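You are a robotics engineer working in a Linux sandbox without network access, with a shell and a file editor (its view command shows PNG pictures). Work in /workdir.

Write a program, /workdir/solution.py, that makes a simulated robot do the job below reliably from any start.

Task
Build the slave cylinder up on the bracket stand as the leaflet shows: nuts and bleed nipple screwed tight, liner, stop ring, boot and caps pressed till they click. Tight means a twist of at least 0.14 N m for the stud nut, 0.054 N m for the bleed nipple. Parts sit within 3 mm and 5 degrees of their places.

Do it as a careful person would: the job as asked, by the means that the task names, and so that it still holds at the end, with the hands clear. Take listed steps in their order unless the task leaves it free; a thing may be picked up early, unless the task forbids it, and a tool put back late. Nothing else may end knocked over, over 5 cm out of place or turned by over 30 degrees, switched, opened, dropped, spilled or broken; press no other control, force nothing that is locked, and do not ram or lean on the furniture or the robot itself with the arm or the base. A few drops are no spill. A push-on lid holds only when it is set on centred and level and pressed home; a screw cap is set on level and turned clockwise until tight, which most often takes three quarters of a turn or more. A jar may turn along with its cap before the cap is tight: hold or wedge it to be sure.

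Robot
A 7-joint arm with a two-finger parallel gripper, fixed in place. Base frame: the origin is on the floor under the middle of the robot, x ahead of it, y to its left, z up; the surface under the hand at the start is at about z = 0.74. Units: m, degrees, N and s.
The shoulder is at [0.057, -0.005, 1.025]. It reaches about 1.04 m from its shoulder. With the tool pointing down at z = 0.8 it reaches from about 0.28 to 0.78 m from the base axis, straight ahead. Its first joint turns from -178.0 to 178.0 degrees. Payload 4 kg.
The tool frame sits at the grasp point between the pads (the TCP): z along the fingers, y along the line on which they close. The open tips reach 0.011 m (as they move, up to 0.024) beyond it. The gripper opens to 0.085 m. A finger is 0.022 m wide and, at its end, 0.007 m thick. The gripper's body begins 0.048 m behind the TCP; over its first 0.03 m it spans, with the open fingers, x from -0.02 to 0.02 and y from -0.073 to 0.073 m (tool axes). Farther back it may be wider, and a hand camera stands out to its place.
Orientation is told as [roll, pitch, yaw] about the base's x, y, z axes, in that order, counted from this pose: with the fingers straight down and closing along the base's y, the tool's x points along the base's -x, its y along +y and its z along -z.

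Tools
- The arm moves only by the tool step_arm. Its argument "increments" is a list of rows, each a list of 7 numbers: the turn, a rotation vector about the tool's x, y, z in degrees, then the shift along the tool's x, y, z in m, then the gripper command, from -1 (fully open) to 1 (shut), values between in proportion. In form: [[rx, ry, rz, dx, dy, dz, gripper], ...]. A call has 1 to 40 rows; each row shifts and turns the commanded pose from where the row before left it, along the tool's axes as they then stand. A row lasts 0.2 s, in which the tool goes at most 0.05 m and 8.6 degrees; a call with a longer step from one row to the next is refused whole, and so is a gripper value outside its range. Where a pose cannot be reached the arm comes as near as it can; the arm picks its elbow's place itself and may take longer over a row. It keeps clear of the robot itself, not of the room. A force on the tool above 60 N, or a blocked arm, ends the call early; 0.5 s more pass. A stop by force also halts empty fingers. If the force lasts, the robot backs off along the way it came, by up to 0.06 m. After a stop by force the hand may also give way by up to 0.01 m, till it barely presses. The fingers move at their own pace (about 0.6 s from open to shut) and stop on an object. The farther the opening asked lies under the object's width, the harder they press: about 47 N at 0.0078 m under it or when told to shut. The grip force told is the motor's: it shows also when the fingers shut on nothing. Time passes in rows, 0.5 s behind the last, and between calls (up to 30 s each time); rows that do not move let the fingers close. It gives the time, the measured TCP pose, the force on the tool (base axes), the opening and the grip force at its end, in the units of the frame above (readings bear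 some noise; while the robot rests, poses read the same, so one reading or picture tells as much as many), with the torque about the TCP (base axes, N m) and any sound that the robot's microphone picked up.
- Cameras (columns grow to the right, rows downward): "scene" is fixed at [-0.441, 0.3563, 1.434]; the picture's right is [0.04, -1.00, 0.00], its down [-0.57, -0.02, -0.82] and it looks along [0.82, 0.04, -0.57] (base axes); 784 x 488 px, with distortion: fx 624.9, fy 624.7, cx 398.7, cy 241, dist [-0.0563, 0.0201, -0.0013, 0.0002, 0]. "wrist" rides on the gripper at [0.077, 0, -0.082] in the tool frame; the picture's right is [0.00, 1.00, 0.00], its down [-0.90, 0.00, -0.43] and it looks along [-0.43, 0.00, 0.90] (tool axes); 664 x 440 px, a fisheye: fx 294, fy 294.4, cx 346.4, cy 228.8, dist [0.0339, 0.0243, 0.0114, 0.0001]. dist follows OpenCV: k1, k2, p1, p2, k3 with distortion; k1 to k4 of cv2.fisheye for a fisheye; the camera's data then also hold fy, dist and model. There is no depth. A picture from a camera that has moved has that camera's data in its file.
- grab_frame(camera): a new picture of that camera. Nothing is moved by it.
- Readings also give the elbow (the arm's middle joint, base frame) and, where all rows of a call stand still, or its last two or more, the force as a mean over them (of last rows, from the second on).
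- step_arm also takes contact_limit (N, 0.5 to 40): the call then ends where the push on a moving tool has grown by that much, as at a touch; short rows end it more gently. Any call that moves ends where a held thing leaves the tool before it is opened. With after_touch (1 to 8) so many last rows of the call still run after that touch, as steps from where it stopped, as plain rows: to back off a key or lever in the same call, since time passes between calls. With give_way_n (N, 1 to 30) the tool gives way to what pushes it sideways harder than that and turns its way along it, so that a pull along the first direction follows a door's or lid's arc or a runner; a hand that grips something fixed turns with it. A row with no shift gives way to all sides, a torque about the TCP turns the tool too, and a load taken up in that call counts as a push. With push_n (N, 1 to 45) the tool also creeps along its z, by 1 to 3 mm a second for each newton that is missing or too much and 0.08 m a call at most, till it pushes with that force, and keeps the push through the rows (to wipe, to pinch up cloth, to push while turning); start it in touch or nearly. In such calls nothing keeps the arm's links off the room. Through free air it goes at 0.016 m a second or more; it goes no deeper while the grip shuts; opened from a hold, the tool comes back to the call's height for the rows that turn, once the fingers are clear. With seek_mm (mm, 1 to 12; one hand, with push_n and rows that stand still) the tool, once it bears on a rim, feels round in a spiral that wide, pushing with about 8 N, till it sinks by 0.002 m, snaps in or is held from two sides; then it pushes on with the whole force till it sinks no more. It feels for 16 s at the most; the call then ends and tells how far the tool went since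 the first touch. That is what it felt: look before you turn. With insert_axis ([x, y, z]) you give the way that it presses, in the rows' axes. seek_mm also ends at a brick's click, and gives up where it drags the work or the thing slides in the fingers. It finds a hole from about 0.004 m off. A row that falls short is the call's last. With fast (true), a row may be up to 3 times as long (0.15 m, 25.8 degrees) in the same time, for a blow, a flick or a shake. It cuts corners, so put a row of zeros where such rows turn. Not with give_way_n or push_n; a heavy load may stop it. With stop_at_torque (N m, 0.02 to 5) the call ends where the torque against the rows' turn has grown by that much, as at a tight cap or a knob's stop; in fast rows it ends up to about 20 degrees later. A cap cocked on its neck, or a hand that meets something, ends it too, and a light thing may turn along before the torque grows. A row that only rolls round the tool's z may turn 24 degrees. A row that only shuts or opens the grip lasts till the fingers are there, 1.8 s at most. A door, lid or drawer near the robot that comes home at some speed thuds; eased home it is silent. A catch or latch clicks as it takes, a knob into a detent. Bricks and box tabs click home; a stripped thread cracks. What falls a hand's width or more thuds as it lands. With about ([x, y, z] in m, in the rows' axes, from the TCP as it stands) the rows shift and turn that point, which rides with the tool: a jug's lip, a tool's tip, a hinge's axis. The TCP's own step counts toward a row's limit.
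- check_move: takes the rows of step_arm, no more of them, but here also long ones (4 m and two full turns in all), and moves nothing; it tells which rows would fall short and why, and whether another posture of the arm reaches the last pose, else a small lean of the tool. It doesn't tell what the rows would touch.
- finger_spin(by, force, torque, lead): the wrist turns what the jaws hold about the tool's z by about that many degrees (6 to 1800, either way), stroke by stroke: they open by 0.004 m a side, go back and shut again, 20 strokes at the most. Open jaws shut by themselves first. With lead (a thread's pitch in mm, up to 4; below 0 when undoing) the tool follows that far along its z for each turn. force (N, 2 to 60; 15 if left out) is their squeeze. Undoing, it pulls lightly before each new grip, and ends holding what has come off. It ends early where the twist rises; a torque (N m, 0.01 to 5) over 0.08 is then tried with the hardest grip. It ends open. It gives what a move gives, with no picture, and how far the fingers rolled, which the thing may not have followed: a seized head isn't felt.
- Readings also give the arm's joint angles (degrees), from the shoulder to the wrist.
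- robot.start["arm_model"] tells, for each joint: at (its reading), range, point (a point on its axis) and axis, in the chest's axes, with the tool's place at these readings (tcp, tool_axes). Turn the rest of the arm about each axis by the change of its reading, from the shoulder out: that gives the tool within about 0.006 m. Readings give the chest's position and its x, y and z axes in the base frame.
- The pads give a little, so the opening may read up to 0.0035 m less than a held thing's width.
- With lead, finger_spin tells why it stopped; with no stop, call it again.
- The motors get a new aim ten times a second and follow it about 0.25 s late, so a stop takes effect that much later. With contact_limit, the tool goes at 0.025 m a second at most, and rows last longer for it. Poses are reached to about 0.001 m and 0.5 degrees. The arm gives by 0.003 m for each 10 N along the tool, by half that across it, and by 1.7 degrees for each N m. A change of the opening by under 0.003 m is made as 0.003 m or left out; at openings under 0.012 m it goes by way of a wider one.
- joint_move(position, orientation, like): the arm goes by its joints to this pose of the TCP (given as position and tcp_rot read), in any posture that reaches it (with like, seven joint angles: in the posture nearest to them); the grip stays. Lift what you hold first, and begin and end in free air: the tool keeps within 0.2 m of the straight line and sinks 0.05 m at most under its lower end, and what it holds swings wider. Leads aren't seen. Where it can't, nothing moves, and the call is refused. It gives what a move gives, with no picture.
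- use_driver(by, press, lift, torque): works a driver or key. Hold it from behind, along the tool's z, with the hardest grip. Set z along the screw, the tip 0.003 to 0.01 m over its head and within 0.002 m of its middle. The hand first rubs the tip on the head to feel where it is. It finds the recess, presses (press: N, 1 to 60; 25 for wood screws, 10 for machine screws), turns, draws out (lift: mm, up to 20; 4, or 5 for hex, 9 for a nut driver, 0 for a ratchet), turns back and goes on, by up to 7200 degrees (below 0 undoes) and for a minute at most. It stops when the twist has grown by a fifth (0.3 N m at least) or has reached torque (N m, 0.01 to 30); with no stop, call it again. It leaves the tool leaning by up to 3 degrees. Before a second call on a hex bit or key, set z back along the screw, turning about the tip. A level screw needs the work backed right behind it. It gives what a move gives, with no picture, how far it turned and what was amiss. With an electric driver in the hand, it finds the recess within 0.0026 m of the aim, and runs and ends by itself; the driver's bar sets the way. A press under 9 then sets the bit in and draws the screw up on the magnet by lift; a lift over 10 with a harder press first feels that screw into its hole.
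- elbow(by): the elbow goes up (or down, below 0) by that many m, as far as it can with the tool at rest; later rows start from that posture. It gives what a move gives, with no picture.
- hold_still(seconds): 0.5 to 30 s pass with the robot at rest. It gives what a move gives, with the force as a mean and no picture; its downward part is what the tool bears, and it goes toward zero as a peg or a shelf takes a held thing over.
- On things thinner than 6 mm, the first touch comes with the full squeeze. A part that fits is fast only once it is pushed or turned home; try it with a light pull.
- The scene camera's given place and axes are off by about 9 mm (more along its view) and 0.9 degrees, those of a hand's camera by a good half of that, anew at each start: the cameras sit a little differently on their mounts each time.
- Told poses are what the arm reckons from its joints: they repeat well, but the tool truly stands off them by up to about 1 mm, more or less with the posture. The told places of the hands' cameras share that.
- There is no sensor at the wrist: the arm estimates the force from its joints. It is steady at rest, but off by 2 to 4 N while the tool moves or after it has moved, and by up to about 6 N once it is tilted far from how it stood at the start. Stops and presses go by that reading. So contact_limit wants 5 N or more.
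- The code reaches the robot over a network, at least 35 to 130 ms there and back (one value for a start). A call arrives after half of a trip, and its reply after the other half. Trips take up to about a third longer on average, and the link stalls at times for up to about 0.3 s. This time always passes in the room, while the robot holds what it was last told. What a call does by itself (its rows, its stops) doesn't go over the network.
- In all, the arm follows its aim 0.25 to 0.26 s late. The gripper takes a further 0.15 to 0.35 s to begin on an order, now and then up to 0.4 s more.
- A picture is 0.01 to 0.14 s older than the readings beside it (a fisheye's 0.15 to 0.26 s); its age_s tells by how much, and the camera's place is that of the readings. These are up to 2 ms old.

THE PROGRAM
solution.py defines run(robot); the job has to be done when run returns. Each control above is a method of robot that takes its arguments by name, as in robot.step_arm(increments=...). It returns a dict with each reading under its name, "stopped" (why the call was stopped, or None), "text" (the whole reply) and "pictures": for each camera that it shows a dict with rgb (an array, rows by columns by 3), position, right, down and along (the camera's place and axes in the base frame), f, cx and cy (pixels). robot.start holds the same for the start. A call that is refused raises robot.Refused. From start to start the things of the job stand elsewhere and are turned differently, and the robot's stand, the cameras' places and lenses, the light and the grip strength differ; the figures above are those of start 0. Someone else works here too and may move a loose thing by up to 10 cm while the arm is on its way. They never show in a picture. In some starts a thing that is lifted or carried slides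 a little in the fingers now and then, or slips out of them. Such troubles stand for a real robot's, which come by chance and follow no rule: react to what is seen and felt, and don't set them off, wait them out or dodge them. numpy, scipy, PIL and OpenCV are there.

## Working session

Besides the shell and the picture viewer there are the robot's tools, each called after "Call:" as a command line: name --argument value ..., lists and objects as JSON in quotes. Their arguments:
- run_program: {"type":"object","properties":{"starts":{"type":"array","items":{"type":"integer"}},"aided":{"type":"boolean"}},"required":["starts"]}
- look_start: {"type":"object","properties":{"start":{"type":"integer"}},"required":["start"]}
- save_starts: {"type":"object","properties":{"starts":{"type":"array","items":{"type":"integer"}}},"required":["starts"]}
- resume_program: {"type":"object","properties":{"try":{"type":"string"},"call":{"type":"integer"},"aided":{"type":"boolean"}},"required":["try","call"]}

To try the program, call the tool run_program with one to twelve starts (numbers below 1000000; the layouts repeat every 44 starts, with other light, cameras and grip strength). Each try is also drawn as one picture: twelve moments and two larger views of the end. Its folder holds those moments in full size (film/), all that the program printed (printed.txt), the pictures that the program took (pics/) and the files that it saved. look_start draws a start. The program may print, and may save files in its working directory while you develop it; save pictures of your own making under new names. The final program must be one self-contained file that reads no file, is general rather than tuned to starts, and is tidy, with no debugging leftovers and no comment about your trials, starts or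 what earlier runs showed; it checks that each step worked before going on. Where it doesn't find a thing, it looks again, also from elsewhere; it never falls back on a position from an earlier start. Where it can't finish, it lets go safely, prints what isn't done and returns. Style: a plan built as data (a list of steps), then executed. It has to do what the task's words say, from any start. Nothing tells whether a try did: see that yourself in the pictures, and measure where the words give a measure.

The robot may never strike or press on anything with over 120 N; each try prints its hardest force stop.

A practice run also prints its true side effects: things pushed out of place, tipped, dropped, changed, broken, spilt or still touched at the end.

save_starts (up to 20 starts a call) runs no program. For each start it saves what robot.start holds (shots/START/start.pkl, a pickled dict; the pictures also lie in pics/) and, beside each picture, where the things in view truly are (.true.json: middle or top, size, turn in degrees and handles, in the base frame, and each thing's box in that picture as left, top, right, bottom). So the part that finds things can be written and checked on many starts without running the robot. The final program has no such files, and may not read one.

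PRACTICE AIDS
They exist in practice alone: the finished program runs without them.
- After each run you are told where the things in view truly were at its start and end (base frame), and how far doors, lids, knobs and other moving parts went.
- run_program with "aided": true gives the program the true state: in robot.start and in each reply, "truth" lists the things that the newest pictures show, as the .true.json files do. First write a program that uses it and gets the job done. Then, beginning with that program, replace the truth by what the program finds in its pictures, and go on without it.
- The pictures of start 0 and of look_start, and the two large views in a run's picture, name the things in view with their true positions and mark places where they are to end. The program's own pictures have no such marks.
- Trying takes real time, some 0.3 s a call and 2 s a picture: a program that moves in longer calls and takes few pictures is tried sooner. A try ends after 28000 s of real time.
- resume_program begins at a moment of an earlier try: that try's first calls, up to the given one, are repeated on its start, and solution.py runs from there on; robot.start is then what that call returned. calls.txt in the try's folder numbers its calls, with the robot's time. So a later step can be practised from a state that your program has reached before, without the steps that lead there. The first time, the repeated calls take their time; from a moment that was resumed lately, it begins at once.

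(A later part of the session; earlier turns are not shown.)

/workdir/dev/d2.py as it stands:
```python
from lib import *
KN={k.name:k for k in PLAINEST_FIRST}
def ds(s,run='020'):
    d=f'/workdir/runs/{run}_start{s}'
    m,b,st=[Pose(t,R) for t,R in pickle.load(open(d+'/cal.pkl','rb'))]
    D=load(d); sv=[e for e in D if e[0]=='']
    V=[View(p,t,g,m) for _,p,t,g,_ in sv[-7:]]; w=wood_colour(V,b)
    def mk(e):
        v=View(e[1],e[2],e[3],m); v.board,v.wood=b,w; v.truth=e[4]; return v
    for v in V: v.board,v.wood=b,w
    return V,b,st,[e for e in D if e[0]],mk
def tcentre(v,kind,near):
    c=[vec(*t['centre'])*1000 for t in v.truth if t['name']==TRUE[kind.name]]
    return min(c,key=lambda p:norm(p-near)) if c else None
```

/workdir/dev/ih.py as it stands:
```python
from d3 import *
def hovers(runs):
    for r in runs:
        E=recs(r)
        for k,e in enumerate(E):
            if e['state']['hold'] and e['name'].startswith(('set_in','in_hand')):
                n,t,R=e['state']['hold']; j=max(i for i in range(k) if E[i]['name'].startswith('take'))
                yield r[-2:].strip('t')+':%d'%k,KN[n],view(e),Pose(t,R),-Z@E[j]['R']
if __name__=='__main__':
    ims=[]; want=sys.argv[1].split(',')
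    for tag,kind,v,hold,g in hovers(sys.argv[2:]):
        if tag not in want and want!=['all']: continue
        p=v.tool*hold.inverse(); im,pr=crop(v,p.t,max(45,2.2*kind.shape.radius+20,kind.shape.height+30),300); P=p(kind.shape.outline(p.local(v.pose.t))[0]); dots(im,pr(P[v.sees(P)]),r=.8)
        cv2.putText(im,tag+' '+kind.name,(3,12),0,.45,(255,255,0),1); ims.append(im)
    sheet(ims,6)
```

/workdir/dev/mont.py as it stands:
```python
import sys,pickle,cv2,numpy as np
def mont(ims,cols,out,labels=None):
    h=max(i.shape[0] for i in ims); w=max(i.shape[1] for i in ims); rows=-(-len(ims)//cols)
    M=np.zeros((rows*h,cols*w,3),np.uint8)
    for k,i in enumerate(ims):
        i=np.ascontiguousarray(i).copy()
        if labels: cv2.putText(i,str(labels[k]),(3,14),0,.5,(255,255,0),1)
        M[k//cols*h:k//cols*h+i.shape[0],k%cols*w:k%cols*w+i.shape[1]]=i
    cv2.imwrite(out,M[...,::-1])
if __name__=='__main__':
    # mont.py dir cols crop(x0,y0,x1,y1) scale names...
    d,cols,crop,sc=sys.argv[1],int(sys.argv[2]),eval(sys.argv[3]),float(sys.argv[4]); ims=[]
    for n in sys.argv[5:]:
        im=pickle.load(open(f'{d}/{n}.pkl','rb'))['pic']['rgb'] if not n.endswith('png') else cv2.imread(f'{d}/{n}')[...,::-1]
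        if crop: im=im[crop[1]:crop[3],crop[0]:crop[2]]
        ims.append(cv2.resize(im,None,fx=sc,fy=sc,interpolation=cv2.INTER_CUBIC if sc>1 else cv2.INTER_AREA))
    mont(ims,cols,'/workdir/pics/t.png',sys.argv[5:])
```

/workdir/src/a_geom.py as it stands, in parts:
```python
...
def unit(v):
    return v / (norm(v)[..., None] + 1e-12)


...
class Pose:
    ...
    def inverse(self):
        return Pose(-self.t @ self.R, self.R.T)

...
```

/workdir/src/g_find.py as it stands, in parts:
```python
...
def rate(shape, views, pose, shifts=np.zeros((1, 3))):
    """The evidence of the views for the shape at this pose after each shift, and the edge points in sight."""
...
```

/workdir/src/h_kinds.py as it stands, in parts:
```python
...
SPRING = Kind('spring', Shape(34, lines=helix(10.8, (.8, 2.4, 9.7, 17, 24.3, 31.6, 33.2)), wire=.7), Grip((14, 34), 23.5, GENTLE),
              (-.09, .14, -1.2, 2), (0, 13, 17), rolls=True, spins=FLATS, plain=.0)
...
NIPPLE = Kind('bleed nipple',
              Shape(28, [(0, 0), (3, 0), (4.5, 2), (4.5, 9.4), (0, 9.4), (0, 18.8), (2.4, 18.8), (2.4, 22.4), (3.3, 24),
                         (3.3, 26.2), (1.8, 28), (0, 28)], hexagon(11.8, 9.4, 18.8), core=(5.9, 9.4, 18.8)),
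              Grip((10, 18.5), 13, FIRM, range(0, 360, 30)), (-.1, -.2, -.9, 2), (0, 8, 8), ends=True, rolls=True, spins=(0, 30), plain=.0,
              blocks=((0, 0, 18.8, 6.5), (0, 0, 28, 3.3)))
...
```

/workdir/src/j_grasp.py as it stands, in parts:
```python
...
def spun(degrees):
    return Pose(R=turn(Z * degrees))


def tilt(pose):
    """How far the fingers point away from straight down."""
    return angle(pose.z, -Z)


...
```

```bash
cd /workdir; sed -E 's/ +/ /g' runs/043_start4/log.txt | cut -c1-230; dev/L 042_start4 400 170 | awk '$1>=342 && $1<=570' | head -90
```

```text
 573 1522 inspect blue tip True standing [390.9 87.1 8.2] tilt 0 q 0.97 lead 15 err [0.6 0.4 0.2] 0 cpu 0 pic 0
 573 1522 grasp_for blue tip cost 1.4 tilt 10->10 open 28 drop 4.0 cpu 1 pic 0
 578 1532 lower short 0.0 tip [391.4 88.3 3.2] tilt 10 gap 27.6 sq 0 F [ 0.9 -0.3 -1.5] cpu 0 pic 1
 580 1534 take blue tip tip [391.7 88. 33.4] tilt 10 gap 16.1 sq 30 F [-0.8 -0.1 -0.4] cpu 0 pic 1
 584 1540 take_bearings blue tip True stand [-0.4 1.3 0.3] match 0.52 seat [-0.1 0.2 -0. ] INHAND [-0. 0.3 -0.8] tilt 0/0 cpu 0 pic 2
 586 1542 above tip [ 85.3 -2.6 162.2] tilt 10 gap 16.1 sq 30 F [ 1.6 -1.7 -2. ] tip ['[ 85.5 -3.6 167. ] 0 44.0'] rod ['[ 84.8 -4.3 116. ] 0 -175.0'] piston ['[84.8 -4.3 80. ] 0 -85.0']
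 588 1544 h 10 tip [ 84.8 -2.5 155.7] tilt 10 gap 16.1 sq 30 F [ 0.6 -0.5 -2.4] tip ['[ 85.5 -3.6 161. ] 0 44.0'] rod ['[ 84.8 -4.3 116. ] 0 -175.0'] piston ['[84.8 -4.3 80. ] 0 -85.0']
 590 1546 h 8 tip [ 85.6 -2.9 154.5] tilt 10 gap 16.1 sq 30 F [ 0.5 0.2 -0.6] tip ['[ 86.2 -4.3 160. ] 0 44.0'] rod ['[ 85.5 -3.6 116. ] 1 -174.0'] piston ['[84.8 -4.3 80. ] 0 -85.0']
 592 1547 h 6 tip [ 85.6 -2.9 153.1] tilt 10 gap 16.1 sq 30 F [0.2 0.2 0.6] tip ['[ 85.5 -3.6 158. ] 0 44.0'] rod ['[ 85.5 -3.6 115. ] 1 -174.0'] piston ['[84.8 -4.3 79. ] 0 -85.0']
 594 1549 h 4 tip [ 85.6 -2.5 152.2] tilt 10 gap 16.1 sq 30 F [0.3 0.2 2.3] tip ['[ 86.2 -2.9 157. ] 0 44.0'] rod ['[ 85.5 -3.6 114. ] 1 -174.0'] piston ['[84.8 -4.3 79. ] 0 -85.0']
 596 1551 h 2 tip [ 85.4 -1.9 151.5] tilt 10 gap 16.1 sq 30 F [-0.5 -0.2 4.1] tip ['[ 86.2 -2.9 157. ] 0 44.0'] rod ['[ 85.5 -3.6 114. ] 1 -174.0'] piston ['[84.8 -4.3 78. ] 0 -85.0']
 598 1552 h 0 tip [ 85.4 -1.8 150.6] tilt 10 gap 16.1 sq 30 F [-0.8 -0.5 5.8] tip ['[ 85.5 -2.2 156. ] 0 44.0'] rod ['[ 85.5 -3.6 114. ] 1 -174.0'] piston ['[84.8 -4.3 78. ] 0 -85.0']
 600 1554 h -2 tip [ 85.1 -1.3 149. ] tilt 11 gap 16.1 sq 30 F [-0.3 -0.1 6.6] tip ['[ 85.5 -2.2 154. ] 1 44.0'] rod ['[ 84.8 -2.9 114. ] 1 -174.0'] piston ['[84.8 -4.3 78. ] 0 -85.0']
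 602 1555 h -4 tip [ 85.2 -1.1 148.7] tilt 11 gap 16.1 sq 30 F [ 0. -0.6 8.4] tip ['[ 85.5 -2.2 154. ] 1 44.0'] rod ['[ 84.8 -2.9 113. ] 2 -174.0'] piston ['[84.8 -4.3 78. ] 0 -85.0']
 604 1557 h -6 tip [ 85.3 -0.9 147.9] tilt 11 gap 16.1 sq 29 F [-0.1 -0.7 10.2] tip ['[ 86.2 -1.5 153. ] 1 44.0'] rod ['[ 85.5 -2.2 113. ] 2 -174.0'] piston ['[84.8 -4.3 77. ] 0 -85.0']
 606 1558 h -8 tip [ 85.7 -0.7 147.6] tilt 11 gap 16.1 sq 29 F [-0.2 -0.4 11.3] tip ['[ 86.2 -1.5 153. ] 1 44.0'] rod ['[ 85.5 -2.2 113. ] 2 -174.0'] piston ['[84.8 -4.3 77. ] 0 -85.0']
 608 1560 h -10 tip [ 85.8 0.4 147.1] tilt 11 gap 16.1 sq 29 F [ 0. -0.6 15.3] tip ['[ 86.3 -0. 152. ] 1 44.0'] rod ['[ 85.5 -2.2 113. ] 3 -174.0'] piston ['[84.8 -4.3 77. ] 0 -85.0']
 610 1562 h -12 tip [ 85.7 0.3 146.9] tilt 11 gap 16.1 sq 30 F [ 0.6 -0.5 16.3] tip ['[ 86.3 -0. 152. ] 1 44.0'] rod ['[ 85.5 -2.2 113. ] 3 -174.0'] piston ['[84.8 -4.3 77. ] 0 -85.0']
 612 1563 h -14 tip [ 85.8 1. 146.6] tilt 11 gap 16.1 sq 30 F [ 0.6 -0.5 19. ] tip ['[ 86.3 -0. 152. ] 1 44.0'] rod ['[ 85.5 -2.2 113. ] 4 -174.0'] piston ['[84.8 -4.3 77. ] 0 -85.0']
 614 1564 h -16 tip [ 85.6 1.7 145.4] tilt 11 gap 16.1 sq 29 F [-0.3 -0.4 21. ] tip ['[ 85.6 0.7 151. ] 1 44.0'] rod ['[ 85.5 -2.2 112. ] 4 -175.0'] piston ['[84.8 -4.3 77. ] 0 -85.0']
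 616 1567 back tip [ 85.4 -2.9 147.7] tilt 10 gap 16.1 sq 30 F [ 0.3 -0.5 2.3] tip ['[ 86.2 -4.3 153. ] 2 44.0'] rod ['[ 85.5 -3.6 114. ] 1 -174.0'] piston ['[84.8 -4.3 79. ] 0 -85.0']
 619 1570 free tip [ 85.7 -4. 167.6] tilt 10 gap 21.1 sq 0 F [ 2. -0.8 -2.1] tip ['[ 84.8 -4.3 156. ] 0 44.0'] rod ['[ 84.8 -4.3 116. ] 0 -174.0'] piston ['[84.8 -4.3 80. ] 0 -85.0']
 342 907 take_bearings stop ring True stand [-0.1 0.6 -0.3] match 0.51 seat [-0.2 -0.2 0. ] pic 50
 342 907 height_over_seat stop ring dz 0 q 0.75 true [0.8 0.1 0.5] 0 pic 50
 348 926 inspect bleed nipple True lying [ 350.2 -188.6 7.1] tilt 90 q 0.14 lead 34 err [-1.3 1.1 -0.6] 90 pic 52
 348 926 grasp_for bleed nipple cost 7.2 tilt 10->80 open 25 drop 7.1 pic 52
 353 944 lower short 0.0 tip [ 350.8 -188.4 3.9] tilt 10 gap 25.2 sq 0 F [ 1.4 0. -1.7] pic 53
 357 948 ! refused joint_move it found no way there; nothing moved
 360 958 take_bearings bleed nipple True stand [ 0.7 1.1 -0.9] match 0.38 seat [ 0.3 -0.1 0. ] INHAND [ 2.1 -0.6 2.3] tilt 1/0 SLID pic 54
 363 963 lower short 0.0 tip [ 88. -33. 100.9] tilt 80 gap 12.5 sq 27 F [-0.3 -0.1 3.4] pic 54
 365 965 set_in bleed nipple tip [ 88.3 -33.6 124.1] tilt 80 gap 19.2 sq 0 F [ 1.6 -1.4 -3.4] pic 54
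 369 980 lower short 0.0 tip [ 85.3 -36.7 93.3] tilt 0 gap 19.2 sq 0 F [-0.1 -1.2 0. ] pic 54
 370 993 TROUBLE screw bleed nipple the bleed nipple is not on its thread | tip [ 85.2 -36.3 92.5] tilt 0 gap 9.1 sq 0 F [ 0. -2.9 -0.4] pic 54 ['[ 84.9 -35.2 116.1] 1 84
 372 995 free_hand tip [ 85.5 -36.5 130.1] tilt 0 gap 15.1 sq 0 F [-0.1 -2.1 1.1] pic 54
 374 997 take_bearings bleed nipple True stand [ 0.7 0.3 -0.4] match 0.53 seat [ 0. -0.1 0. ] pic 55
 374 997 height_over_seat bleed nipple dz 4 q -0.16 true [-48.4 -19.8 -86. ] 90 pic 55
 379 1009 inspect bleed nipple False standing [ 86.2 -34.3 82.2] tilt 180 q 0.10 lead 10 err [-50.4 -20.9 -75.6] 90 pic 57
 389 1037 find bleed nipple None lying [ 66.4 -84.3 7.2] tilt 90 q 0.07 lead 13 err [-1. 0.4 -0.6] 90 pic 60
 396 1056 inspect bleed nipple True lying [ 65.2 -84.6 7.2] tilt 90 q 0.05 lead 28 err [ 0.1 -0.2 -0.6] 90 pic 62
 396 1056 grasp_for bleed nipple None pic 62
 396 1056 grasp_for bleed nipple None pic 62
 396 1056 grasp_for bleed nipple cost 12.3 tilt 60->60 open 18 drop 0.2 pic 62
 402 1110 lower short 0.0 tip [ 64.2 -81.3 12.9] tilt 60 gap 18.5 sq 0 F [ 0.5 -3. -0.3] pic 63
 408 1123 lower short 0.0 tip [ 145.2 -175.3 12.9] tilt 60 gap 13.9 sq 30 F [-0.8 -1.1 3.1] pic 63
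 410 1125 set_down tip [ 145.1 -175.4 32.8] tilt 60 gap 19.7 sq 0 F [-0.7 -1.6 -0.6] pic 63
 410 1125 lay_anew bleed nipple pic 63
 420 1148 inspect bleed nipple True lying [ 149.3 -175.4 7.2] tilt 90 q 0.18 lead 27 err [-0.1 1.4 -0.6] 90 pic 66
 420 1148 grasp_for bleed nipple cost 7.1 tilt 10->80 open 25 drop 7.1 pic 66
 426 1163 lower short 0.0 tip [ 149.5 -174.1 4.5] tilt 10 gap 25.2 sq 0 F [ 1.1 -2. 0.4] pic 67
 430 1167 ! refused joint_move it found no way there; nothing moved
 433 1177 take_bearings bleed nipple True stand [ 0.8 1.5 -1. ] match 0.37 seat [ 0.1 -0.3 0. ] INHAND [ 0.6 -0. 0.5] tilt 0/0 pic 68
 435 1181 lower short 0.0 tip [ 87.1 -33.5 100.7] tilt 80 gap 13.7 sq 32 F [ 1. -3.1 1.5] pic 68
 437 1183 set_in bleed nipple tip [ 87. -34.1 123.7] tilt 80 gap 18.5 sq 0 F [ 1.8 -1. -2.3] pic 68
 441 1197 lower short 0.0 tip [ 86.2 -36.6 93.4] tilt 0 gap 18.5 sq 0 F [-0.4 -1.4 -0.8] pic 68
 452 1282 ! finger_spin the twist at the wrist rose to the torque asked for None
 453 1296 screw bleed nipple tip [ 85. -37.1 115.2] tilt 0 gap 18.0 sq 0 F [ 0.2 -0.2 -1. ] pic 68
 455 1298 take_bearings bleed nipple True stand [ 0.7 0.4 -0.4] match 0.50 seat [-0.3 -0.1 0. ] pic 69
 455 1298 height_over_seat bleed nipple dz 0 q 0.23 true [0.4 0.8 1. ] 0 pic 69
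 458 1303 inspect red cap True standing [165.6 87.4 6.4] tilt 0 q 0.93 lead 15 err [0.1 1.5 0.2] 0 pic 70
 458 1303 grasp_for red cap cost 0.8 tilt 0->0 open 24 drop 2.0 pic 70
 464 1318 lower short 0.0 tip [163.7 88.4 1.8] tilt 0 gap 24.0 sq 0 F [2.5 0.5 2.5] pic 71
 470 1326 take_bearings red cap True stand [0.3 0.2 0.4] match 0.46 seat [-0.4 -0.6 0. ] INHAND [ 0.9 -0.6 -0.5] tilt 0/0 pic 72
 472 1331 lower short 0.0 tip [ 85. -35.9 102. ] tilt 0 gap 12.7 sq 14 F [0.5 0.6 1.3] pic 72
 474 1333 set_in red cap tip [ 85.2 -37.5 120.2] tilt 0 gap 18.0 sq 0 F [ 1.1 -0.7 -0.3] pic 72
 479 1343 lower short 21.2 tip [ 85.5 -36.7 111.2] tilt 0 gap 0.0 sq 29 F [ 0. -1.4 -0.1] ow 4: the force on the tool pic 72
 487 1350 ! step_arm None snap
 488 1351 push True short 19.5 F [ 0.4 -0.6 -1.8] pic 72
 488 1351 press red cap tip [ 84.7 -36.8 126.8] tilt 0 gap 0.0 sq 30 F [ 0.4 -0.6 -1.8] pic 72
 490 1354 take_bearings red cap True stand [ 0.4 0.6 -0.1] match 0.51 seat [-1.3 0. 0. ] pic 73
 490 1354 height_over_seat red cap dz 0 q 0.79 true [ 1.6 -0.1 0.3] 0 pic 73
 493 1358 inspect rod True standing [354.1 45. 37.1] tilt 0 q 0.46 lead 146 err [-0.2 0.9 0.2] 0 pic 74
 493 1358 grasp_for rod cost 0.5 tilt 10->10 open 20 drop 1.0 pic 74
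 498 1372 lower short 0.0 tip [352.9 48.8 51.9] tilt 10 gap 19.7 sq 0 F [ 0.8 -0.4 -0.4] pic 75
 504 1387 take_bearings rod True stand [0.3 0.8 1.5] match 0.49 seat [-0.2 0. 0. ] INHAND [-1. 0.1 -0.4] tilt 0/0 pic 76
 506 1395 lower short 0.0 tip [ 87.3 -3.8 131.2] tilt 10 gap 7.9 sq 39 F [1.8 0. 1.2] pic 76
 508 1397 set_in rod tip [ 86.7 -3.4 163.8] tilt 10 gap 14.4 sq 0 F [ 1. -1.1 -0.5] pic 76
 510 1400 take_bearings rod True stand [-0.1 0.6 -0.8] match 0.52 seat [-0.3 0.2 0. ] pic 77
 510 1400 height_over_seat rod dz 1 q 0.51 true [ 0.4 -0.4 1.1] 0 pic 77
 516 1415 inspect boot False standing [417.4 -42.6 18.9] tilt 0 q 0.63 lead 249 err [-15.3 69.8 0.2] 0 pic 79
 525 1439 find boot None standing [357.1 -4.1 18.9] tilt 0 q 0.77 lead 412 err [ 0.3 -0.2 0.2] 0 pic 82
 528 1442 inspect boot True standing [357.5 -3.2 18.9] tilt 0 q 0.89 lead 154 err [-0.6 -0.4 0.2] 0 pic 83
 528 1442 grasp_for boot cost 0.8 tilt 0->0 open 56 drop 2.0 pic 83
 533 1464 lower short 0.0 tip [355.9 -3.6 4.9] tilt 0 gap 55.9 sq 0 F [-0.2 -0.5 -0.2] pic 84
 534 1466 TROUBLE take boot the boot is not gripped | tip [355.8 -3.7 2.4] tilt 0 gap 40.3 sq 1 F [-0.3 -0.1 0. ] pic 84 ['[357.4 -3.9 19.1] 0 161.0']
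 536 1468 free_hand tip [355.7 -4.4 52.7] tilt 0 gap 46.3 sq 0 F [ 1.2 -0.5 -2.1] pic 84
 538 1470 inspect boot True standing [355.5 -4.1 18.9] tilt 0 q 0.92 lead 157 err [ 0.5 -0.3 0.2] 0 pic 85
 538 1470 grasp_for boot cost 0.8 tilt 0->0 open 56 drop 2.0 pic 85
 542 1480 lower short 0.0 tip [354.8 -3.9 5.8] tilt 0 gap 56.4 sq 0 F [ 1.3 -0.5 -1.4] pic 86
 548 1491 take_bearings boot True stand [ 0.5 -0.1 -0.4] match 0.42 seat [-0.4 0.5 -0. ] INHAND [ 1.6 -0.1 1.1] tilt 0/0 pic 87
 551 1501 lower short 5.9 tip [ 84.6 -3. 100.8] tilt 0 gap 43.2 sq 13 F [ 0.4 -0.8 1.2] ow 5: the force on the tool pic 87
 553 1504 set_in boot tip [ 85. -2.7 146. ] tilt 0 gap 49.7 sq 0 F [ 0.1 -0.6 -1.2] pic 87
 558 1515 lower short 22.6 tip [ 85. -2.7 130.4] tilt 0 gap 10.8 sq 0 F [-0.2 -1.4 0.3] ow 5: the force on the tool pic 87
 565 1520 ! step_arm None snap
 566 1522 push True short 21.0 F [ 0.8 1.8 -1.4] pic 87
 566 1522 press boot tip [ 85.4 -3.7 146.6] tilt 0 gap 10.8 sq 0 F [ 0.8 1.8 -1.4] pic 87
 570 1527 take_bearings boot True stand [ 0.5 0.5 -0.2] match 0.39 seat [-0.1 0.2 -0. ] pic 88
 570 1527 height_over_seat boot dz 0 q 0.31 true [-0.1 0.2 0.6] 0 pic 88
```

```bash
cd /workdir/dev; cat lib.py | head -30; cat > ih2.py <<'E'
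from ih import *
def slide(kind,v,hold,off=0):
    pose=v.tool*hold.inverse(); sight=unit(pose.t-v.pose.t); d=unit(np.cross(sight,v.tool.y)); d*=np.sign(d@v.tool.z)
    pose=pose+d*off
    S=np.arange(-6,12.1,.4); best=np.full(len(S),-99.); cnt=1
    for spin in ((0,30) if kind in (NIPPLE,) else (0,) if kind is not SPRING else range(0,360,30)):
      for y in (-.4,0,.4):
        sc,n=rate(kind.shape,[v],pose*spun(spin)+v.tool.y*y,S[:,None]*d); best=np.maximum(best,sc/max(n,25)); cnt=n
    near=abs(S)<1.3
    return S[best.argmax()],best.max(),best[near].max(),best[~near].max(),cnt
for tag,kind,v,hold,g in sorted(hovers(['042_start3','042_start4','042_start8','042_start9']),key=lambda h:h[1].name):
    print('%-6s %-12s tilt %2.0f'%(tag,kind.name,tilt(v.tool)),'| s %5.1f q %.2f near %.2f far %.2f n %d'%slide(kind,v,hold),'| off-3: s %5.1f q %.2f near %.2f'%slide(kind,v,hold,-3)[:3])
E
python3 ih2.py
```

```text
import glob,pickle,json,sys,time,os
exec(''.join(open(f).read() for f in sorted(glob.glob('/workdir/src/*.py'))))
from mont import mont
np.set_printoptions(suppress=True,linewidth=200,precision=2)
def truth0(s):
    th={}
    for c in('scene','wrist'):
        for t in json.load(open(f'/workdir/shots/{s%44}/pics/000_{c}.true.json'))['things']: th[(t['name'],tuple(t.get('centre',[])))]=t
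    return list(th.values())
def true_board(s):
    g=[t for t in truth0(s) if 'gasket' in t['name']][0]; R=turn(Z*g['yaw']); o=vec(*g['centre'])*1000-R@vec(-303,35,0)
    o=R@(np.round(R.T@o/50)*50); return Pose((o[0],o[1],752),R)
def blocks_on(v,im,blocks,proj):
    for b in blocks:
        for i,j in itertools.combinations(range(8),2):
            if bin(i^j).count('1')==1:
                q=proj(v.tool(np.linspace(b[i],b[j],8))); cv2.polylines(im,[(q*16).astype(np.int32)],False,(255,0,255),1,cv2.LINE_AA,4)
CAM=Pose((77,0,-82),np.array([[0,1,0],[-.9023,0,-.4311],[-.4311,0,.9023]]).T)
def load(d):
    """views of a dataset run: list of (name, picture, tool, gap, truth)"""
    out=[]
    if os.path.exists(d+'/data.pkl'):
        f=open(d+'/data.pkl','rb'); E=[]
        while f.peek(1):
            e=pickle.load(f); E+=e if isinstance(e,list) else [e]
        for e in E:
            p=dict(e['pic']); p['rgb']=cv2.imdecode(p['rgb'],1); out.append((e['name'],p,Pose(e['t'],e['R']),e['gap'],e.get('truth')))
        return out
    for f in sorted(glob.glob(d+'/pics/*_wrist.json'))[1:]:
        j=json.load(open(f)); j['rgb']=cv2.imread(f[:-4]+'png')[...,::-1]
3:17   barrel       tilt  0 | s  -0.4 q 0.31 near 0.31 far -0.00 n 325 | off-3: s   2.4 q 0.26 near 0.02
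4:17   barrel       tilt  0 | s   0.8 q 0.29 near 0.29 far -0.03 n 319 | off-3: s   3.2 q 0.21 near -0.13
8:17   barrel       tilt  0 | s   0.0 q 0.27 near 0.27 far -0.02 n 325 | off-3: s   2.8 q 0.28 near -0.10
9:17   barrel       tilt  0 | s   0.0 q 0.30 near 0.30 far -0.04 n 327 | off-3: s   2.8 q 0.35 near -0.13
3:53   bleed nipple tilt 90 | s   0.8 q 0.57 near 0.57 far 0.16 n 73 | off-3: s   3.6 q 0.53 near 0.03
4:54   bleed nipple tilt 80 | s   2.8 q 0.29 near -0.03 far 0.29 n 68 | off-3: s   5.6 q 0.23 near -0.14
4:68   bleed nipple tilt 80 | s   1.6 q 0.33 near 0.31 far 0.33 n 75 | off-3: s   4.8 q 0.28 near -0.06
3:80   blue tip     tilt  0 | s   0.0 q 0.50 near 0.50 far 0.00 n 26 | off-3: s   3.2 q 0.52 near -0.42
3:91   blue tip     tilt 80 | s  -1.2 q 0.53 near 0.53 far 0.38 n 38 | off-3: s   2.0 q 0.50 near 0.23
3:93   blue tip     tilt 80 | s  -1.2 q 0.53 near 0.53 far 0.48 n 37 | off-3: s   2.0 q 0.53 near 0.35
4:91   blue tip     tilt 10 | s   0.0 q 0.08 near 0.08 far -0.04 n 31 | off-3: s   3.6 q 0.07 near -0.14
3:68   boot         tilt  0 | s   1.6 q 0.41 near 0.40 far 0.41 n 101 | off-3: s   4.4 q 0.36 near -0.15
4:87   boot         tilt  0 | s   1.6 q 0.13 near 0.06 far 0.13 n 105 | off-3: s   5.2 q 0.14 near -0.24
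3:40   cup seal     tilt  0 | s  -0.8 q 0.69 near 0.69 far 0.05 n 31 | off-3: s   2.4 q 0.64 near -0.27
4:42   cup seal     tilt  0 | s  -0.4 q 0.49 near 0.49 far 0.10 n 32 | off-3: s   2.8 q 0.49 near -0.19
8:42   cup seal     tilt  0 | s   1.2 q 0.54 near 0.54 far 0.40 n 31 | off-3: s   4.0 q 0.53 near -0.20
9:40   cup seal     tilt  0 | s  -1.2 q 0.66 near 0.66 far 0.56 n 31 | off-3: s   1.6 q 0.59 near 0.27
3:9    gasket       tilt  0 | s   0.4 q 0.57 near 0.57 far -0.03 n 170 | off-3: s   3.2 q 0.50 near -0.27
4:9    gasket       tilt 10 | s   0.0 q 0.34 near 0.34 far -0.05 n 160 | off-3: s   2.8 q 0.35 near -0.25
8:9    gasket       tilt 20 | s  -0.4 q 0.60 near 0.60 far -0.07 n 164 | off-3: s   2.8 q 0.58 near -0.13
9:9    gasket       tilt 20 | s   0.4 q 0.54 near 0.54 far -0.01 n 168 | off-3: s   3.2 q 0.50 near -0.28
3:13   liner        tilt  0 | s  -0.4 q 0.79 near 0.79 far 0.13 n 317 | off-3: s   2.0 q 0.68 near 0.15
4:13   liner        tilt  0 | s   0.4 q 0.65 near 0.65 far 0.24 n 323 | off-3: s   2.8 q 0.44 near -0.11
8:13   liner        tilt  0 | s   0.0 q 0.70 near 0.70 far 0.00 n 315 | off-3: s   2.4 q 0.59 near -0.11
9:13   liner        tilt 10 | s  -0.4 q 0.62 near 0.62 far 0.16 n 323 | off-3: s   2.0 q 0.47 near 0.23
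3:29   nut          tilt  0 | s   0.0 q 0.61 near 0.61 far 0.10 n 37 | off-3: s   3.2 q 0.62 near -0.03
3:33   nut          tilt  0 | s   0.0 q 0.45 near 0.45 far 0.18 n 37 | off-3: s   2.8 q 0.43 near -0.10
4:29   nut          tilt  0 | s   0.0 q 0.42 near 0.42 far 0.19 n 36 | off-3: s   2.8 q 0.53 near -0.06
4:33   nut          tilt  0 | s  -0.4 q 0.15 near 0.15 far 0.07 n 37 | off-3: s   2.4 q 0.11 near -0.16
8:29   nut          tilt  0 | s   0.8 q 0.26 near 0.26 far 0.11 n 37 | off-3: s   3.6 q 0.28 near -0.19
8:33   nut          tilt  0 | s   0.4 q 0.38 near 0.38 far 0.03 n 37 | off-3: s   3.2 q 0.38 near -0.04
9:29   nut          tilt  0 | s   0.4 q 0.66 near 0.66 far 0.04 n 36 | off-3: s   3.6 q 0.59 near -0.04
9:33   nut          tilt  0 | s   0.0 q 0.69 near 0.69 far 0.03 n 37 | off-3: s   3.2 q 0.67 near -0.06
3:44   piston       tilt  0 | s  -0.4 q 0.67 near 0.67 far 0.08 n 105 | off-3: s   2.8 q 0.68 near -0.14
4:45   piston       tilt  0 | s   0.0 q 0.43 near 0.43 far -0.05 n 110 | off-3: s   3.2 q 0.49 near -0.13
8:46   piston       tilt  0 | s  -0.8 q 0.51 near 0.51 far 0.13 n 110 | off-3: s   2.0 q 0.56 near -0.07
9:43   piston       tilt 10 | s  -0.8 q 0.17 near 0.17 far 0.04 n 112 | off-3: s   2.0 q 0.19 near -0.08
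3:57   red cap      tilt  0 | s   0.0 q 0.75 near 0.75 far -0.10 n 23 | off-3: s   3.2 q 0.72 near -0.29
4:72   red cap      tilt  0 | s   0.0 q 0.59 near 0.59 far 0.13 n 23 | off-3: s   2.8 q 0.58 near -0.27
3:61   rod          tilt  0 | s   6.4 q 0.71 near 0.55 far 0.71 n 46 | off-3: s   8.0 q 0.73 near 0.54
3:64   rod          tilt  0 | s  -1.6 q 0.62 near 0.56 far 0.62 n 45 | off-3: s   2.0 q 0.67 near 0.56
4:76   rod          tilt 10 | s  -4.0 q 0.63 near 0.59 far 0.63 n 37 | off-3: s   2.0 q 0.62 near 0.61
3:37   spring       tilt 10 | s  -1.2 q 0.50 near 0.50 far 0.49 n 280 | off-3: s   1.6 q 0.51 near 0.50
4:37   spring       tilt  0 | s  -2.4 q 0.39 near 0.38 far 0.39 n 283 | off-3: s   2.0 q 0.40 near 0.39
8:37   spring       tilt  0 | s   1.6 q 0.41 near 0.39 far 0.41 n 266 | off-3: s   3.6 q 0.40 near 0.33
9:37   spring       tilt 10 | s  -3.2 q 0.43 near 0.35 far 0.43 n 269 | off-3: s   1.2 q 0.46 near 0.46
3:48   stop ring    tilt  0 | s  -0.4 q 0.78 near 0.78 far 0.02 n 80 | off-3: s   2.4 q 0.65 near -0.08
4:49   stop ring    tilt  0 | s  -0.4 q 0.45 near 0.45 far 0.08 n 79 | off-3: s   2.8 q 0.39 near -0.10
8:50   stop ring    tilt  0 | s  -0.4 q 0.72 near 0.72 far 0.06 n 79 | off-3: s   2.8 q 0.52 near -0.08
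3:21   washer       tilt  0 | s  -0.4 q 0.77 near 0.77 far 0.09 n 46 | off-3: s   2.8 q 0.78 near 0.07
3:25   washer       tilt  0 | s  -0.8 q 0.83 near 0.83 far 0.18 n 45 | off-3: s   2.4 q 0.91 near 0.17
4:21   washer       tilt  0 | s   0.4 q 0.58 near 0.58 far 0.25 n 46 | off-3: s   3.6 q 0.60 near -0.21
4:25   washer       tilt  0 | s   0.4 q 0.47 near 0.47 far -0.08 n 47 | off-3: s   3.6 q 0.52 near -0.29
8:21   washer       tilt  0 | s  -0.4 q 0.78 near 0.78 far 0.10 n 48 | off-3: s   2.4 q 0.75 near 0.06
8:25   washer       tilt  0 | s  -0.8 q 0.78 near 0.78 far 0.16 n 47 | off-3: s   2.4 q 0.83 near 0.17
9:21   washer       tilt  0 | s   0.0 q 0.76 near 0.76 far 0.03 n 48 | off-3: s   2.8 q 0.75 near 0.01
9:25   washer       tilt  0 | s  -0.4 q 0.77 near 0.77 far 0.11 n 48 | off-3: s   2.8 q 0.72 near 0.10
```

```bash
cd /workdir/dev; cat t_plan.py; cat fake.py | head -60; ls; ls ../runs | head -60 | tr '\n' ' '
```

```text
# offline planner check from survey data
from d2 import *
from fake import FakeRobot
def cell(s):
    if os.path.exists(f'/workdir/runs/020_start{s}'): V,b,st,D,mk=ds(s)
    else: V,b,st,D,mk=survey_views(s)
    c=Fitter(FakeRobot(s)); c.board,c.stand,c.leaflet=b,st,locate_leaflet(V,b)
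    for p in c.parts: p.seen=c.search(p,V)
    return c
def show(g,part,goal,t0):
    tool=part.seen.pose*g.hold; rel=g.release*g.hold
    return 'cost %.1f tilt %.0f->%.0f open %.0f drop %.1f tipz %.1f  %.1fs'%(g.cost,tilt(tool),tilt(rel),g.opening,g.release.t[2]-goal.poses[0].t[2],tool((0,0,tip_reach(part.kind.grip.width)))[2]-752,time.time()-t0)
if __name__=='__main__':
  for s in map(int,sys.argv[1:]):
    c=cell(s); print('--',s)
    for step in PLAN:
        part=next(p for p in c.parts if p.kind is step.kind and not p.seat); guide=next((o for o in c.parts if o.kind is step.guide),None)
        seat=Pose(vec(*step.place)+Z*part.kind.shape.height/2)
        if part.seen is None: print(part.kind.name,'missing')
        else:
          for k in range(3):
            goal=Goal([c.frame(guide)*seat*spun(a) for a in step.spins],step.drop); t0=time.time()
            g=c.grasp_for(part,goal)
            if g: print('%-13s %-8s'%(part.kind.name,part.seen.attitude),show(g,part,goal,t0)); break
            for att in ('standing','lying'):
                goal=c.spare_places(part,att); g=c.grasp_for(part,goal)
                if g: print('%-13s %-8s %3.0f RELAY %s'%(part.kind.name,part.seen.attitude,angle(part.seen.pose.z,Z),att),show(g,part,goal,t0)); part.seen=Sighting(g.release,att); break
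            else: print(part.kind.name,part.seen.attitude,'NO GRASP',c.board.local(part.seen.pose.t),'%.1fs'%(time.time()-t0)); break
        part.seat=seat; part.seen=Sighting(c.stand*seat,'standing')
from lib import *
class FakeRobot:
    """kinematic stand-in for dry runs of the planner"""
    class Refused(Exception): pass
    def __init__(s,start):
        s.start=pickle.load(open(f'/workdir/shots/{start}/start.pkl','rb')); a=Arm(s); s.p=a.pose; s.gap=a.gap; s.t=0; s.q=a.joints; s.hold=0
    def rep(s):
        return {'position':list(s.p.t/1000),'tcp_rot':list(Rotation.from_matrix(s.p.R@FINGERS_DOWN).as_euler('xyz',degrees=True)),'joint angles':list(s.q),'ft_force':[0,0,0],'finger_gap':max(s.gap,s.hold)/1000,'grasp_force':0,'stopped':None,'t':s.t}
    def step_arm(s,increments,**k):
        assert len(increments)<=40
        for r in increments:
            assert norm(vec(*r[3:6]))<=.05 and (norm(vec(*r[:3]))<=8.6 or (norm(vec(*r[:2],*r[3:6]))==0 and abs(r[2])<=24)),r
            s.p=s.p*Pose(vec(*r[3:6])*1000,turn(r[:3])); s.gap=(1-r[6])*42.5; s.t+=.2
        s.t+=.6; return s.rep()
    def joint_move(s,position,orientation,like):
        s.p=Pose(vec(*position)*1000,Rotation.from_euler('xyz',orientation,degrees=True).as_matrix()@FINGERS_DOWN); s.q=vec(*like); s.t+=3; return s.rep()
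L
b.sh
base.py
cal.pkl
cal1.py
cal2.py
cal3.py
cal4.py
d2.py
d3.py
ds.py
ds2.py
e1.py
e10.py
e2.py
e20.py
e21.py
e22.py
e3.py
e4.py
e5.py
e6.py
e7.py
e8.py
e9.py
edge.py
f.sh
fake.py
g1.py
g2.py
g3.py
g4.py
g5.py
g6.py
g7.py
geo1.py
geo2.py
geo3.py
hook.py
ih.py
ih2.py
kin.py
lib.py
mask.npy
mk.sh
mont.py
o1.txt
o2.txt
p3.pkl
p4.pkl
r1.py
rob.py
shapes.py
soft.py
sopt.py
sub.py
t_c2.py
t_c3.py
t_cal.py
t_col.py
t_dry.py
t_ex.py
t_g.py
t_h.py
t_k.py
t_peak.py
t_plan.py
t_s.py
t_stand.py
t_v.py
tab.py
v1.py
x.py
x3.npy
002_start1 005_start3 006_start3 007_start3 008_start3 009_start3 010_start3 011_start3 012_start3 013_start3 014_start3 015_start3 016_start3 017_start3 019_start0 019_start12 019_start13 019_start15 019_start17 019_start26 019_start32 019_start33 019_start36 019_start38 019_start39 019_start7 020_start12 020_start13 020_start15 020_start17 020_start36 020_start7 021_start3 021_start4 021_start6 021_start8 022_start3 022_start4 022_start6 022_start8 023_start3 024_start3 025_start3 026_start3 027_start3 027_start4 027_start6 027_start8 028_start8 029_start8 030_start4 031_start8 032_start4 033_start3 033_start4 033_start6 033_start8 034_start6 035_start6 036_start6 
```

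```bash
cd /workdir; dev/L 042_start8 400 170 | awk '$1>=330' | head -30;  dev/L 042_start9 400 190 | awk '$1>=225' | head -40; grep -h -B1 -A2 "left the tool" runs/042_start*/log.txt | sed -E 's/ +/ /g' | cut -c1-220
```

```text
== 042_start8
 339 898 ! step_arm None snap
 340 900 push True short 20.5 F [-2.3 -2.5 -1.3] pic 50
 340 900 press stop ring tip [ 85.7 -3.9 117.4] tilt 0 gap 0.0 sq 44 F [-2.3 -2.5 -1.3] pic 50
 342 902 take_bearings stop ring True stand [-0.1 0.2 -0.2] match 0.45 seat [-0.4 -0.3 0. ] pic 51
 342 902 height_over_seat stop ring dz 0 q 0.75 true [1.3 0.1 0.5] 0 pic 51
 349 923 inspect bleed nipple True lying [439.1 -98.5 -5. ] tilt 90 q 0.46 lead 71 err [ 0.8 0.5 -0.4] 90 pic 53
 349 923 grasp_for bleed nipple None pic 53
 349 923 grasp_for bleed nipple None pic 53
 349 923 grasp_for bleed nipple None pic 53
 349 923 TROUBLE lay_anew bleed nipple the bleed nipple cannot be gripped where it is | tip [ 444.9 -103.2 28.5] tilt 12 gap 84.7 sq 0 F [-1. -0.7 0.9] pic 53 ['[439.4 -9
 351 953 free_hand tip [ 444.3 -103.4 33.3] tilt 12 gap 84.7 sq 0 F [-3.3 -1.9 -1.4] pic 53
 359 976 inspect bleed nipple True lying [438.9 -98.3 -5. ] tilt 90 q 0.26 lead 37 err [ 0.9 0.1 -0.4] 90 pic 55
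 359 976 grasp_for bleed nipple None pic 55
 359 976 grasp_for bleed nipple None pic 55
 359 976 grasp_for bleed nipple None pic 55
 359 976 TROUBLE lay_anew bleed nipple the bleed nipple cannot be gripped where it is | tip [ 444.5 -103.9 27.9] tilt 12 gap 84.7 sq 0 F [-0.3 -2.2 0.4] pic 55 ['[439.4 -
 361 1007 free_hand tip [ 445.1 -102.9 33.4] tilt 12 gap 84.7 sq 0 F [-2.4 -1.2 -0.8] pic 55
 369 1029 inspect bleed nipple True lying [439. -98.8 -5. ] tilt 90 q 0.42 lead 74 err [ 1. 0.6 -0.4] 90 pic 57
 369 1029 grasp_for bleed nipple None pic 57
 369 1029 grasp_for bleed nipple None pic 57
 369 1029 grasp_for bleed nipple None pic 57
 369 1029 TROUBLE lay_anew bleed nipple the bleed nipple cannot be gripped where it is | tip [ 439.2 -105.7 28.4] tilt 12 gap 84.7 sq 0 F [-1.8 -2.6 0. ] pic 57 ['[439.4 
 371 1057 free_hand tip [ 438.9 -105.9 32.9] tilt 12 gap 84.7 sq 0 F [-2.3 -1.6 -0.5] pic 57
 379 1080 inspect bleed nipple True lying [438.7 -98.3 -5. ] tilt 90 q 0.24 lead 43 err [ 1. -0. -0.4] 90 pic 59
 379 1080 grasp_for bleed nipple None pic 59
 379 1080 grasp_for bleed nipple None pic 59
 379 1080 grasp_for bleed nipple None pic 59
 379 1080 TROUBLE lay_anew bleed nipple the bleed nipple cannot be gripped where it is | tip [ 444.5 -103.9 28.1] tilt 12 gap 84.7 sq 0 F [-2.2 -0.3 -0.3] pic 59 ['[439.4
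 381 1110 free_hand tip [ 444.9 -103. 33.4] tilt 12 gap 84.7 sq 0 F [-4. -1.5 -1.4] pic 59
== 042_start9
 225 627 lower short 0.0 tip [112.5 95.2 12.9] tilt 10 gap 35.5 sq 0 F [-0.8 0.2 1.1] pic 36
 231 635 take_bearings spring True stand [ 1. -0.4 -0.6] match 0.49 seat [ 0.2 -0.2 0. ] INHAND [-1.1 -0.1 -0.1] tilt 0/0 pic 37
 233 640 lower short 0.0 tip [ 83.5 -1.6 102.7] tilt 10 gap 22.8 sq 17 F [-1.3 3.1 1.4] pic 37
 235 642 set_in spring tip [ 84.8 -2.2 135.1] tilt 10 gap 29.3 sq 0 F [-1.4 0.4 0. ] pic 37
 238 655 lower short 0.0 tip [86.2 -4.2 94.7] tilt 0 gap 0.0 sq 43 F [-0.3 0.4 1.5] pic 37
 239 655 push False short -0.9 F [-1. -0.1 0.5] pic 37
 239 655 sink spring tip [ 86. -3.5 141.1] tilt 0 gap 0.0 sq 43 F [-1. -0.1 0.5] pic 37
 242 660 inspect cup seal True standing [349.6 -64.9 5.6] tilt 0 q 0.96 lead 24 err [-0.3 0.9 -0.1] 0 pic 38
 242 660 grasp_for cup seal cost 2.2 tilt 0->0 open 36 drop 40.5 pic 38
 248 679 lower short 0.0 tip [348.2 -64.7 3.9] tilt 0 gap 36.5 sq 0 F [-0.7 -0.4 0.8] pic 39
 254 686 take_bearings cup seal True stand [ 0.1 -0.6 -0. ] match 0.41 seat [ 0.2 -0.2 0. ] INHAND [-0.4 0.2 -0. ] tilt 0/0 pic 40
 256 690 lower short 0.0 tip [ 85.9 -3.9 100.6] tilt 0 gap 21.6 sq 3 F [-2. 0.6 1.8] pic 40
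 258 692 set_in cup seal tip [ 86. -3.3 117.6] tilt 0 gap 30.0 sq 0 F [-0.5 0.5 0.6] pic 40
 260 699 lower short 0.0 tip [86. -3.9 95.3] tilt 0 gap 0.0 sq 44 F [-1.3 0.6 1.3] pic 40
 261 700 push False short -0.3 F [-1.4 -0.6 0.3] pic 40
 261 700 sink cup seal tip [ 86. -3.8 117.2] tilt 0 gap 0.0 sq 44 F [-1.4 -0.6 0.3] pic 40
 265 706 inspect piston True standing [288.4 80.9 13. ] tilt 0 q 0.52 lead 23 err [ 0.2 -0.3 -0.1] 0 pic 41
 265 706 grasp_for piston cost 1.4 tilt 10->10 open 37 drop 24.2 pic 41
 271 718 lower short 0.0 tip [289.7 82.6 13. ] tilt 10 gap 36.5 sq 0 F [ 0.2 -0.1 0.9] pic 42
 277 729 take_bearings piston True stand [1.5 0.3 0.1] match 0.49 seat [ 0.3 -0. 0. ] INHAND [-1.1 -0. -0.5] tilt 0/0 pic 43
 279 734 lower short 0.0 tip [ 83.9 -2.9 104.6] tilt 10 gap 24.7 sq 47 F [-3.2 -1.1 4.3] pic 43
 281 737 set_in piston tip [ 85.3 -3. 127.7] tilt 10 gap 30.5 sq 0 F [-0.6 0.4 0.2] pic 43
 284 744 lower short 23.8 tip [ 86.2 -3.3 119.4] tilt 0 gap 0.0 sq 46 F [-1.3 -0.7 3.2] ow 4: the force on the tool pic 43
 289 749 push False short 23.6 F [-0.4 -1.4 0.6] pic 43
 289 749 TROUBLE sink piston the piston sticks in the bore | tip [ 86.4 -3.8 133. ] tilt 0 gap 0.0 sq 46 F [-0.4 -1.4 0.6] pic 43 ['[ 85.1 -5. 124.8] 0 138.0']
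 291 751 free_hand tip [ 86. -3.1 138.9] tilt 0 gap 6.0 sq 0 F [-0.3 -0.9 0.6] pic 43
 293 754 take_bearings piston True stand [ 1.6 0.3 -0.2] match 0.42 seat [ 0.4 -0.3 0. ] pic 44
 293 754 height_over_seat piston dz 6 q -0.06 true [-3.2 3. 22.5] 22 pic 44
 298 767 inspect piston False standing [85.8 -3. 87.9] tilt 0 q 0.00 lead 0 err [-3.6 2.4 14.2] 22 pic 46
 348 876 TROUBLE find piston the piston is not to be seen | tip [383.9 -5. 140.1] tilt 0 gap 85.2 sq 0 F [-1. -0.8 1.7] pic 63 ['[ 81.5 -3.9 102.1] 22 147.0']
 350 879 free_hand tip [383.7 -5. 145.2] tilt 0 gap 85.2 sq 0 F [-1.2 -0.6 0.8] pic 63
 392 973 TROUBLE find piston the piston is not to be seen | tip [383.2 -4.7 139.9] tilt 0 gap 85.2 sq 0 F [-0.7 -0.6 0.3] pic 77 ['[ 81.5 -3.9 102.1] 22 147.0']
 394 976 free_hand tip [383.4 -4.7 145.2] tilt 0 gap 85.2 sq 0 F [-0.6 -0.3 0.3] pic 77
 436 1070 TROUBLE find piston the piston is not to be seen | tip [383. -4.6 139.9] tilt 0 gap 85.2 sq 0 F [-0.2 -1.3 0.6] pic 91 ['[ 81.5 -3.9 102.1] 22 147.0']
 438 1073 free_hand tip [383.2 -4.8 144.5] tilt 0 gap 85.2 sq 0 F [-0.7 -0.2 0. ] pic 91
 480 1167 find piston None lying [262.3 137.9 0.6] tilt 90 q 0.02 lead 75 err [-228. 28.3 101.5] 22 pic 105
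 487 1181 inspect piston False lying [262.3 137.9 0.6] tilt 90 q 0.02 lead 75 err [-228. 28.3 101.5] 22 pic 107
 539 1298 TROUBLE find piston the piston is not to be seen | tip [383.2 -5.1 140. ] tilt 0 gap 85.2 sq 0 F [-0.1 0.1 0.1] pic 124 ['[ 81.5 -3.9 102.1] 22 147.0']
 541 1302 free_hand tip [383.4 -5. 145.1] tilt 0 gap 85.2 sq 0 F [-0.7 0.2 -0.8] pic 124
 63 135 lower short 20.2 tip [-25.2 -3.5 68.5] tilt 0 gap 65.3 sq 0 F [1. 0.8 0.5] ow 5: the force on the tool cpu 0 pic 13
 71 143 ! step_arm stopped in row 2: the held thing left the tool; the commanded pose is now the measured one snap
 72 145 push True short 18.8 F [ 0.3 -1.1 -2.6] cpu 0 pic 13
 72 145 press liner tip [-24.8 -4.6 81.9] tilt 0 gap 64.8 sq 0 F [ 0.3 -1.1 -2.6] cpu 0 pic 13
--
 253 747 lower short 0.0 tip [ 348.3 -148.4 2.9] tilt 0 gap 36.5 sq 0 F [-0.8 -2.2 -2.7] cpu 0 pic 39
 255 749 ! step_arm stopped in row 1: the held thing left the tool; the commanded pose is now the measured one None
 255 750 TROUBLE take cup seal a move was stopped: stopped in row 1: the held thing left the tool; the commanded pose is now the measured one | tip [ 348.4 -148. 10. ] tilt 0 gap 21.6 sq 3 F [-0.5 -0.4 -0.8] ow 1: the he
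 260 766 lower short 0.0 tip [ -28.6 -140.9 2.8] tilt 0 gap 21.6 sq 3 F [1.1 0. 0.4] cpu 0 pic 39
 262 768 set_down tip [ -28.7 -140.8 19.3] tilt 0 gap 30.5 sq 0 F [-0.8 -0.9 -2. ] cpu 0 pic 39
--
 246 720 lower short 0.0 tip [423.7 -12.3 3.2] tilt 0 gap 36.5 sq 0 F [-2.1 -0.9 1.6] cpu 0 pic 39
 247 720 ! step_arm stopped in row 2: the held thing left the tool; the commanded pose is now the measured one None
 247 722 TROUBLE take cup seal a move was stopped: stopped in row 2: the held thing left the tool; the commanded pose is now the measured one | tip [423.8 -12.1 1.8] tilt 0 gap 22.0 sq 4 F [-0.8 -1.7 3.7] ow 2: the held 
 252 739 lower short 0.0 tip [ 153.2 -172.4 2.8] tilt 0 gap 22.0 sq 3 F [-2.6 -1.1 -0.7] cpu 0 pic 39
 254 741 set_down tip [ 153.1 -173. 19.4] tilt 0 gap 30.4 sq 0 F [-1.8 -1.9 -1.9] cpu 0 pic 39
--
 66 126 lower short 21.7 tip [-25. -3.3 70. ] tilt 0 gap 65.3 sq 1 F [-1.2 -0.6 1.7] ow 5: the force on the tool cpu 0 pic 13
 75 134 ! step_arm stopped in row 2: the held thing left the tool; the commanded pose is now the measured one snap
 76 137 push True short 17.0 F [-1.1 1.2 -0.2] cpu 0 pic 13
 76 137 press liner tip [-25.2 -3.3 84.8] tilt 0 gap 65.3 sq 0 F [-1.1 1.2 -0.2] cpu 0 pic 13
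```

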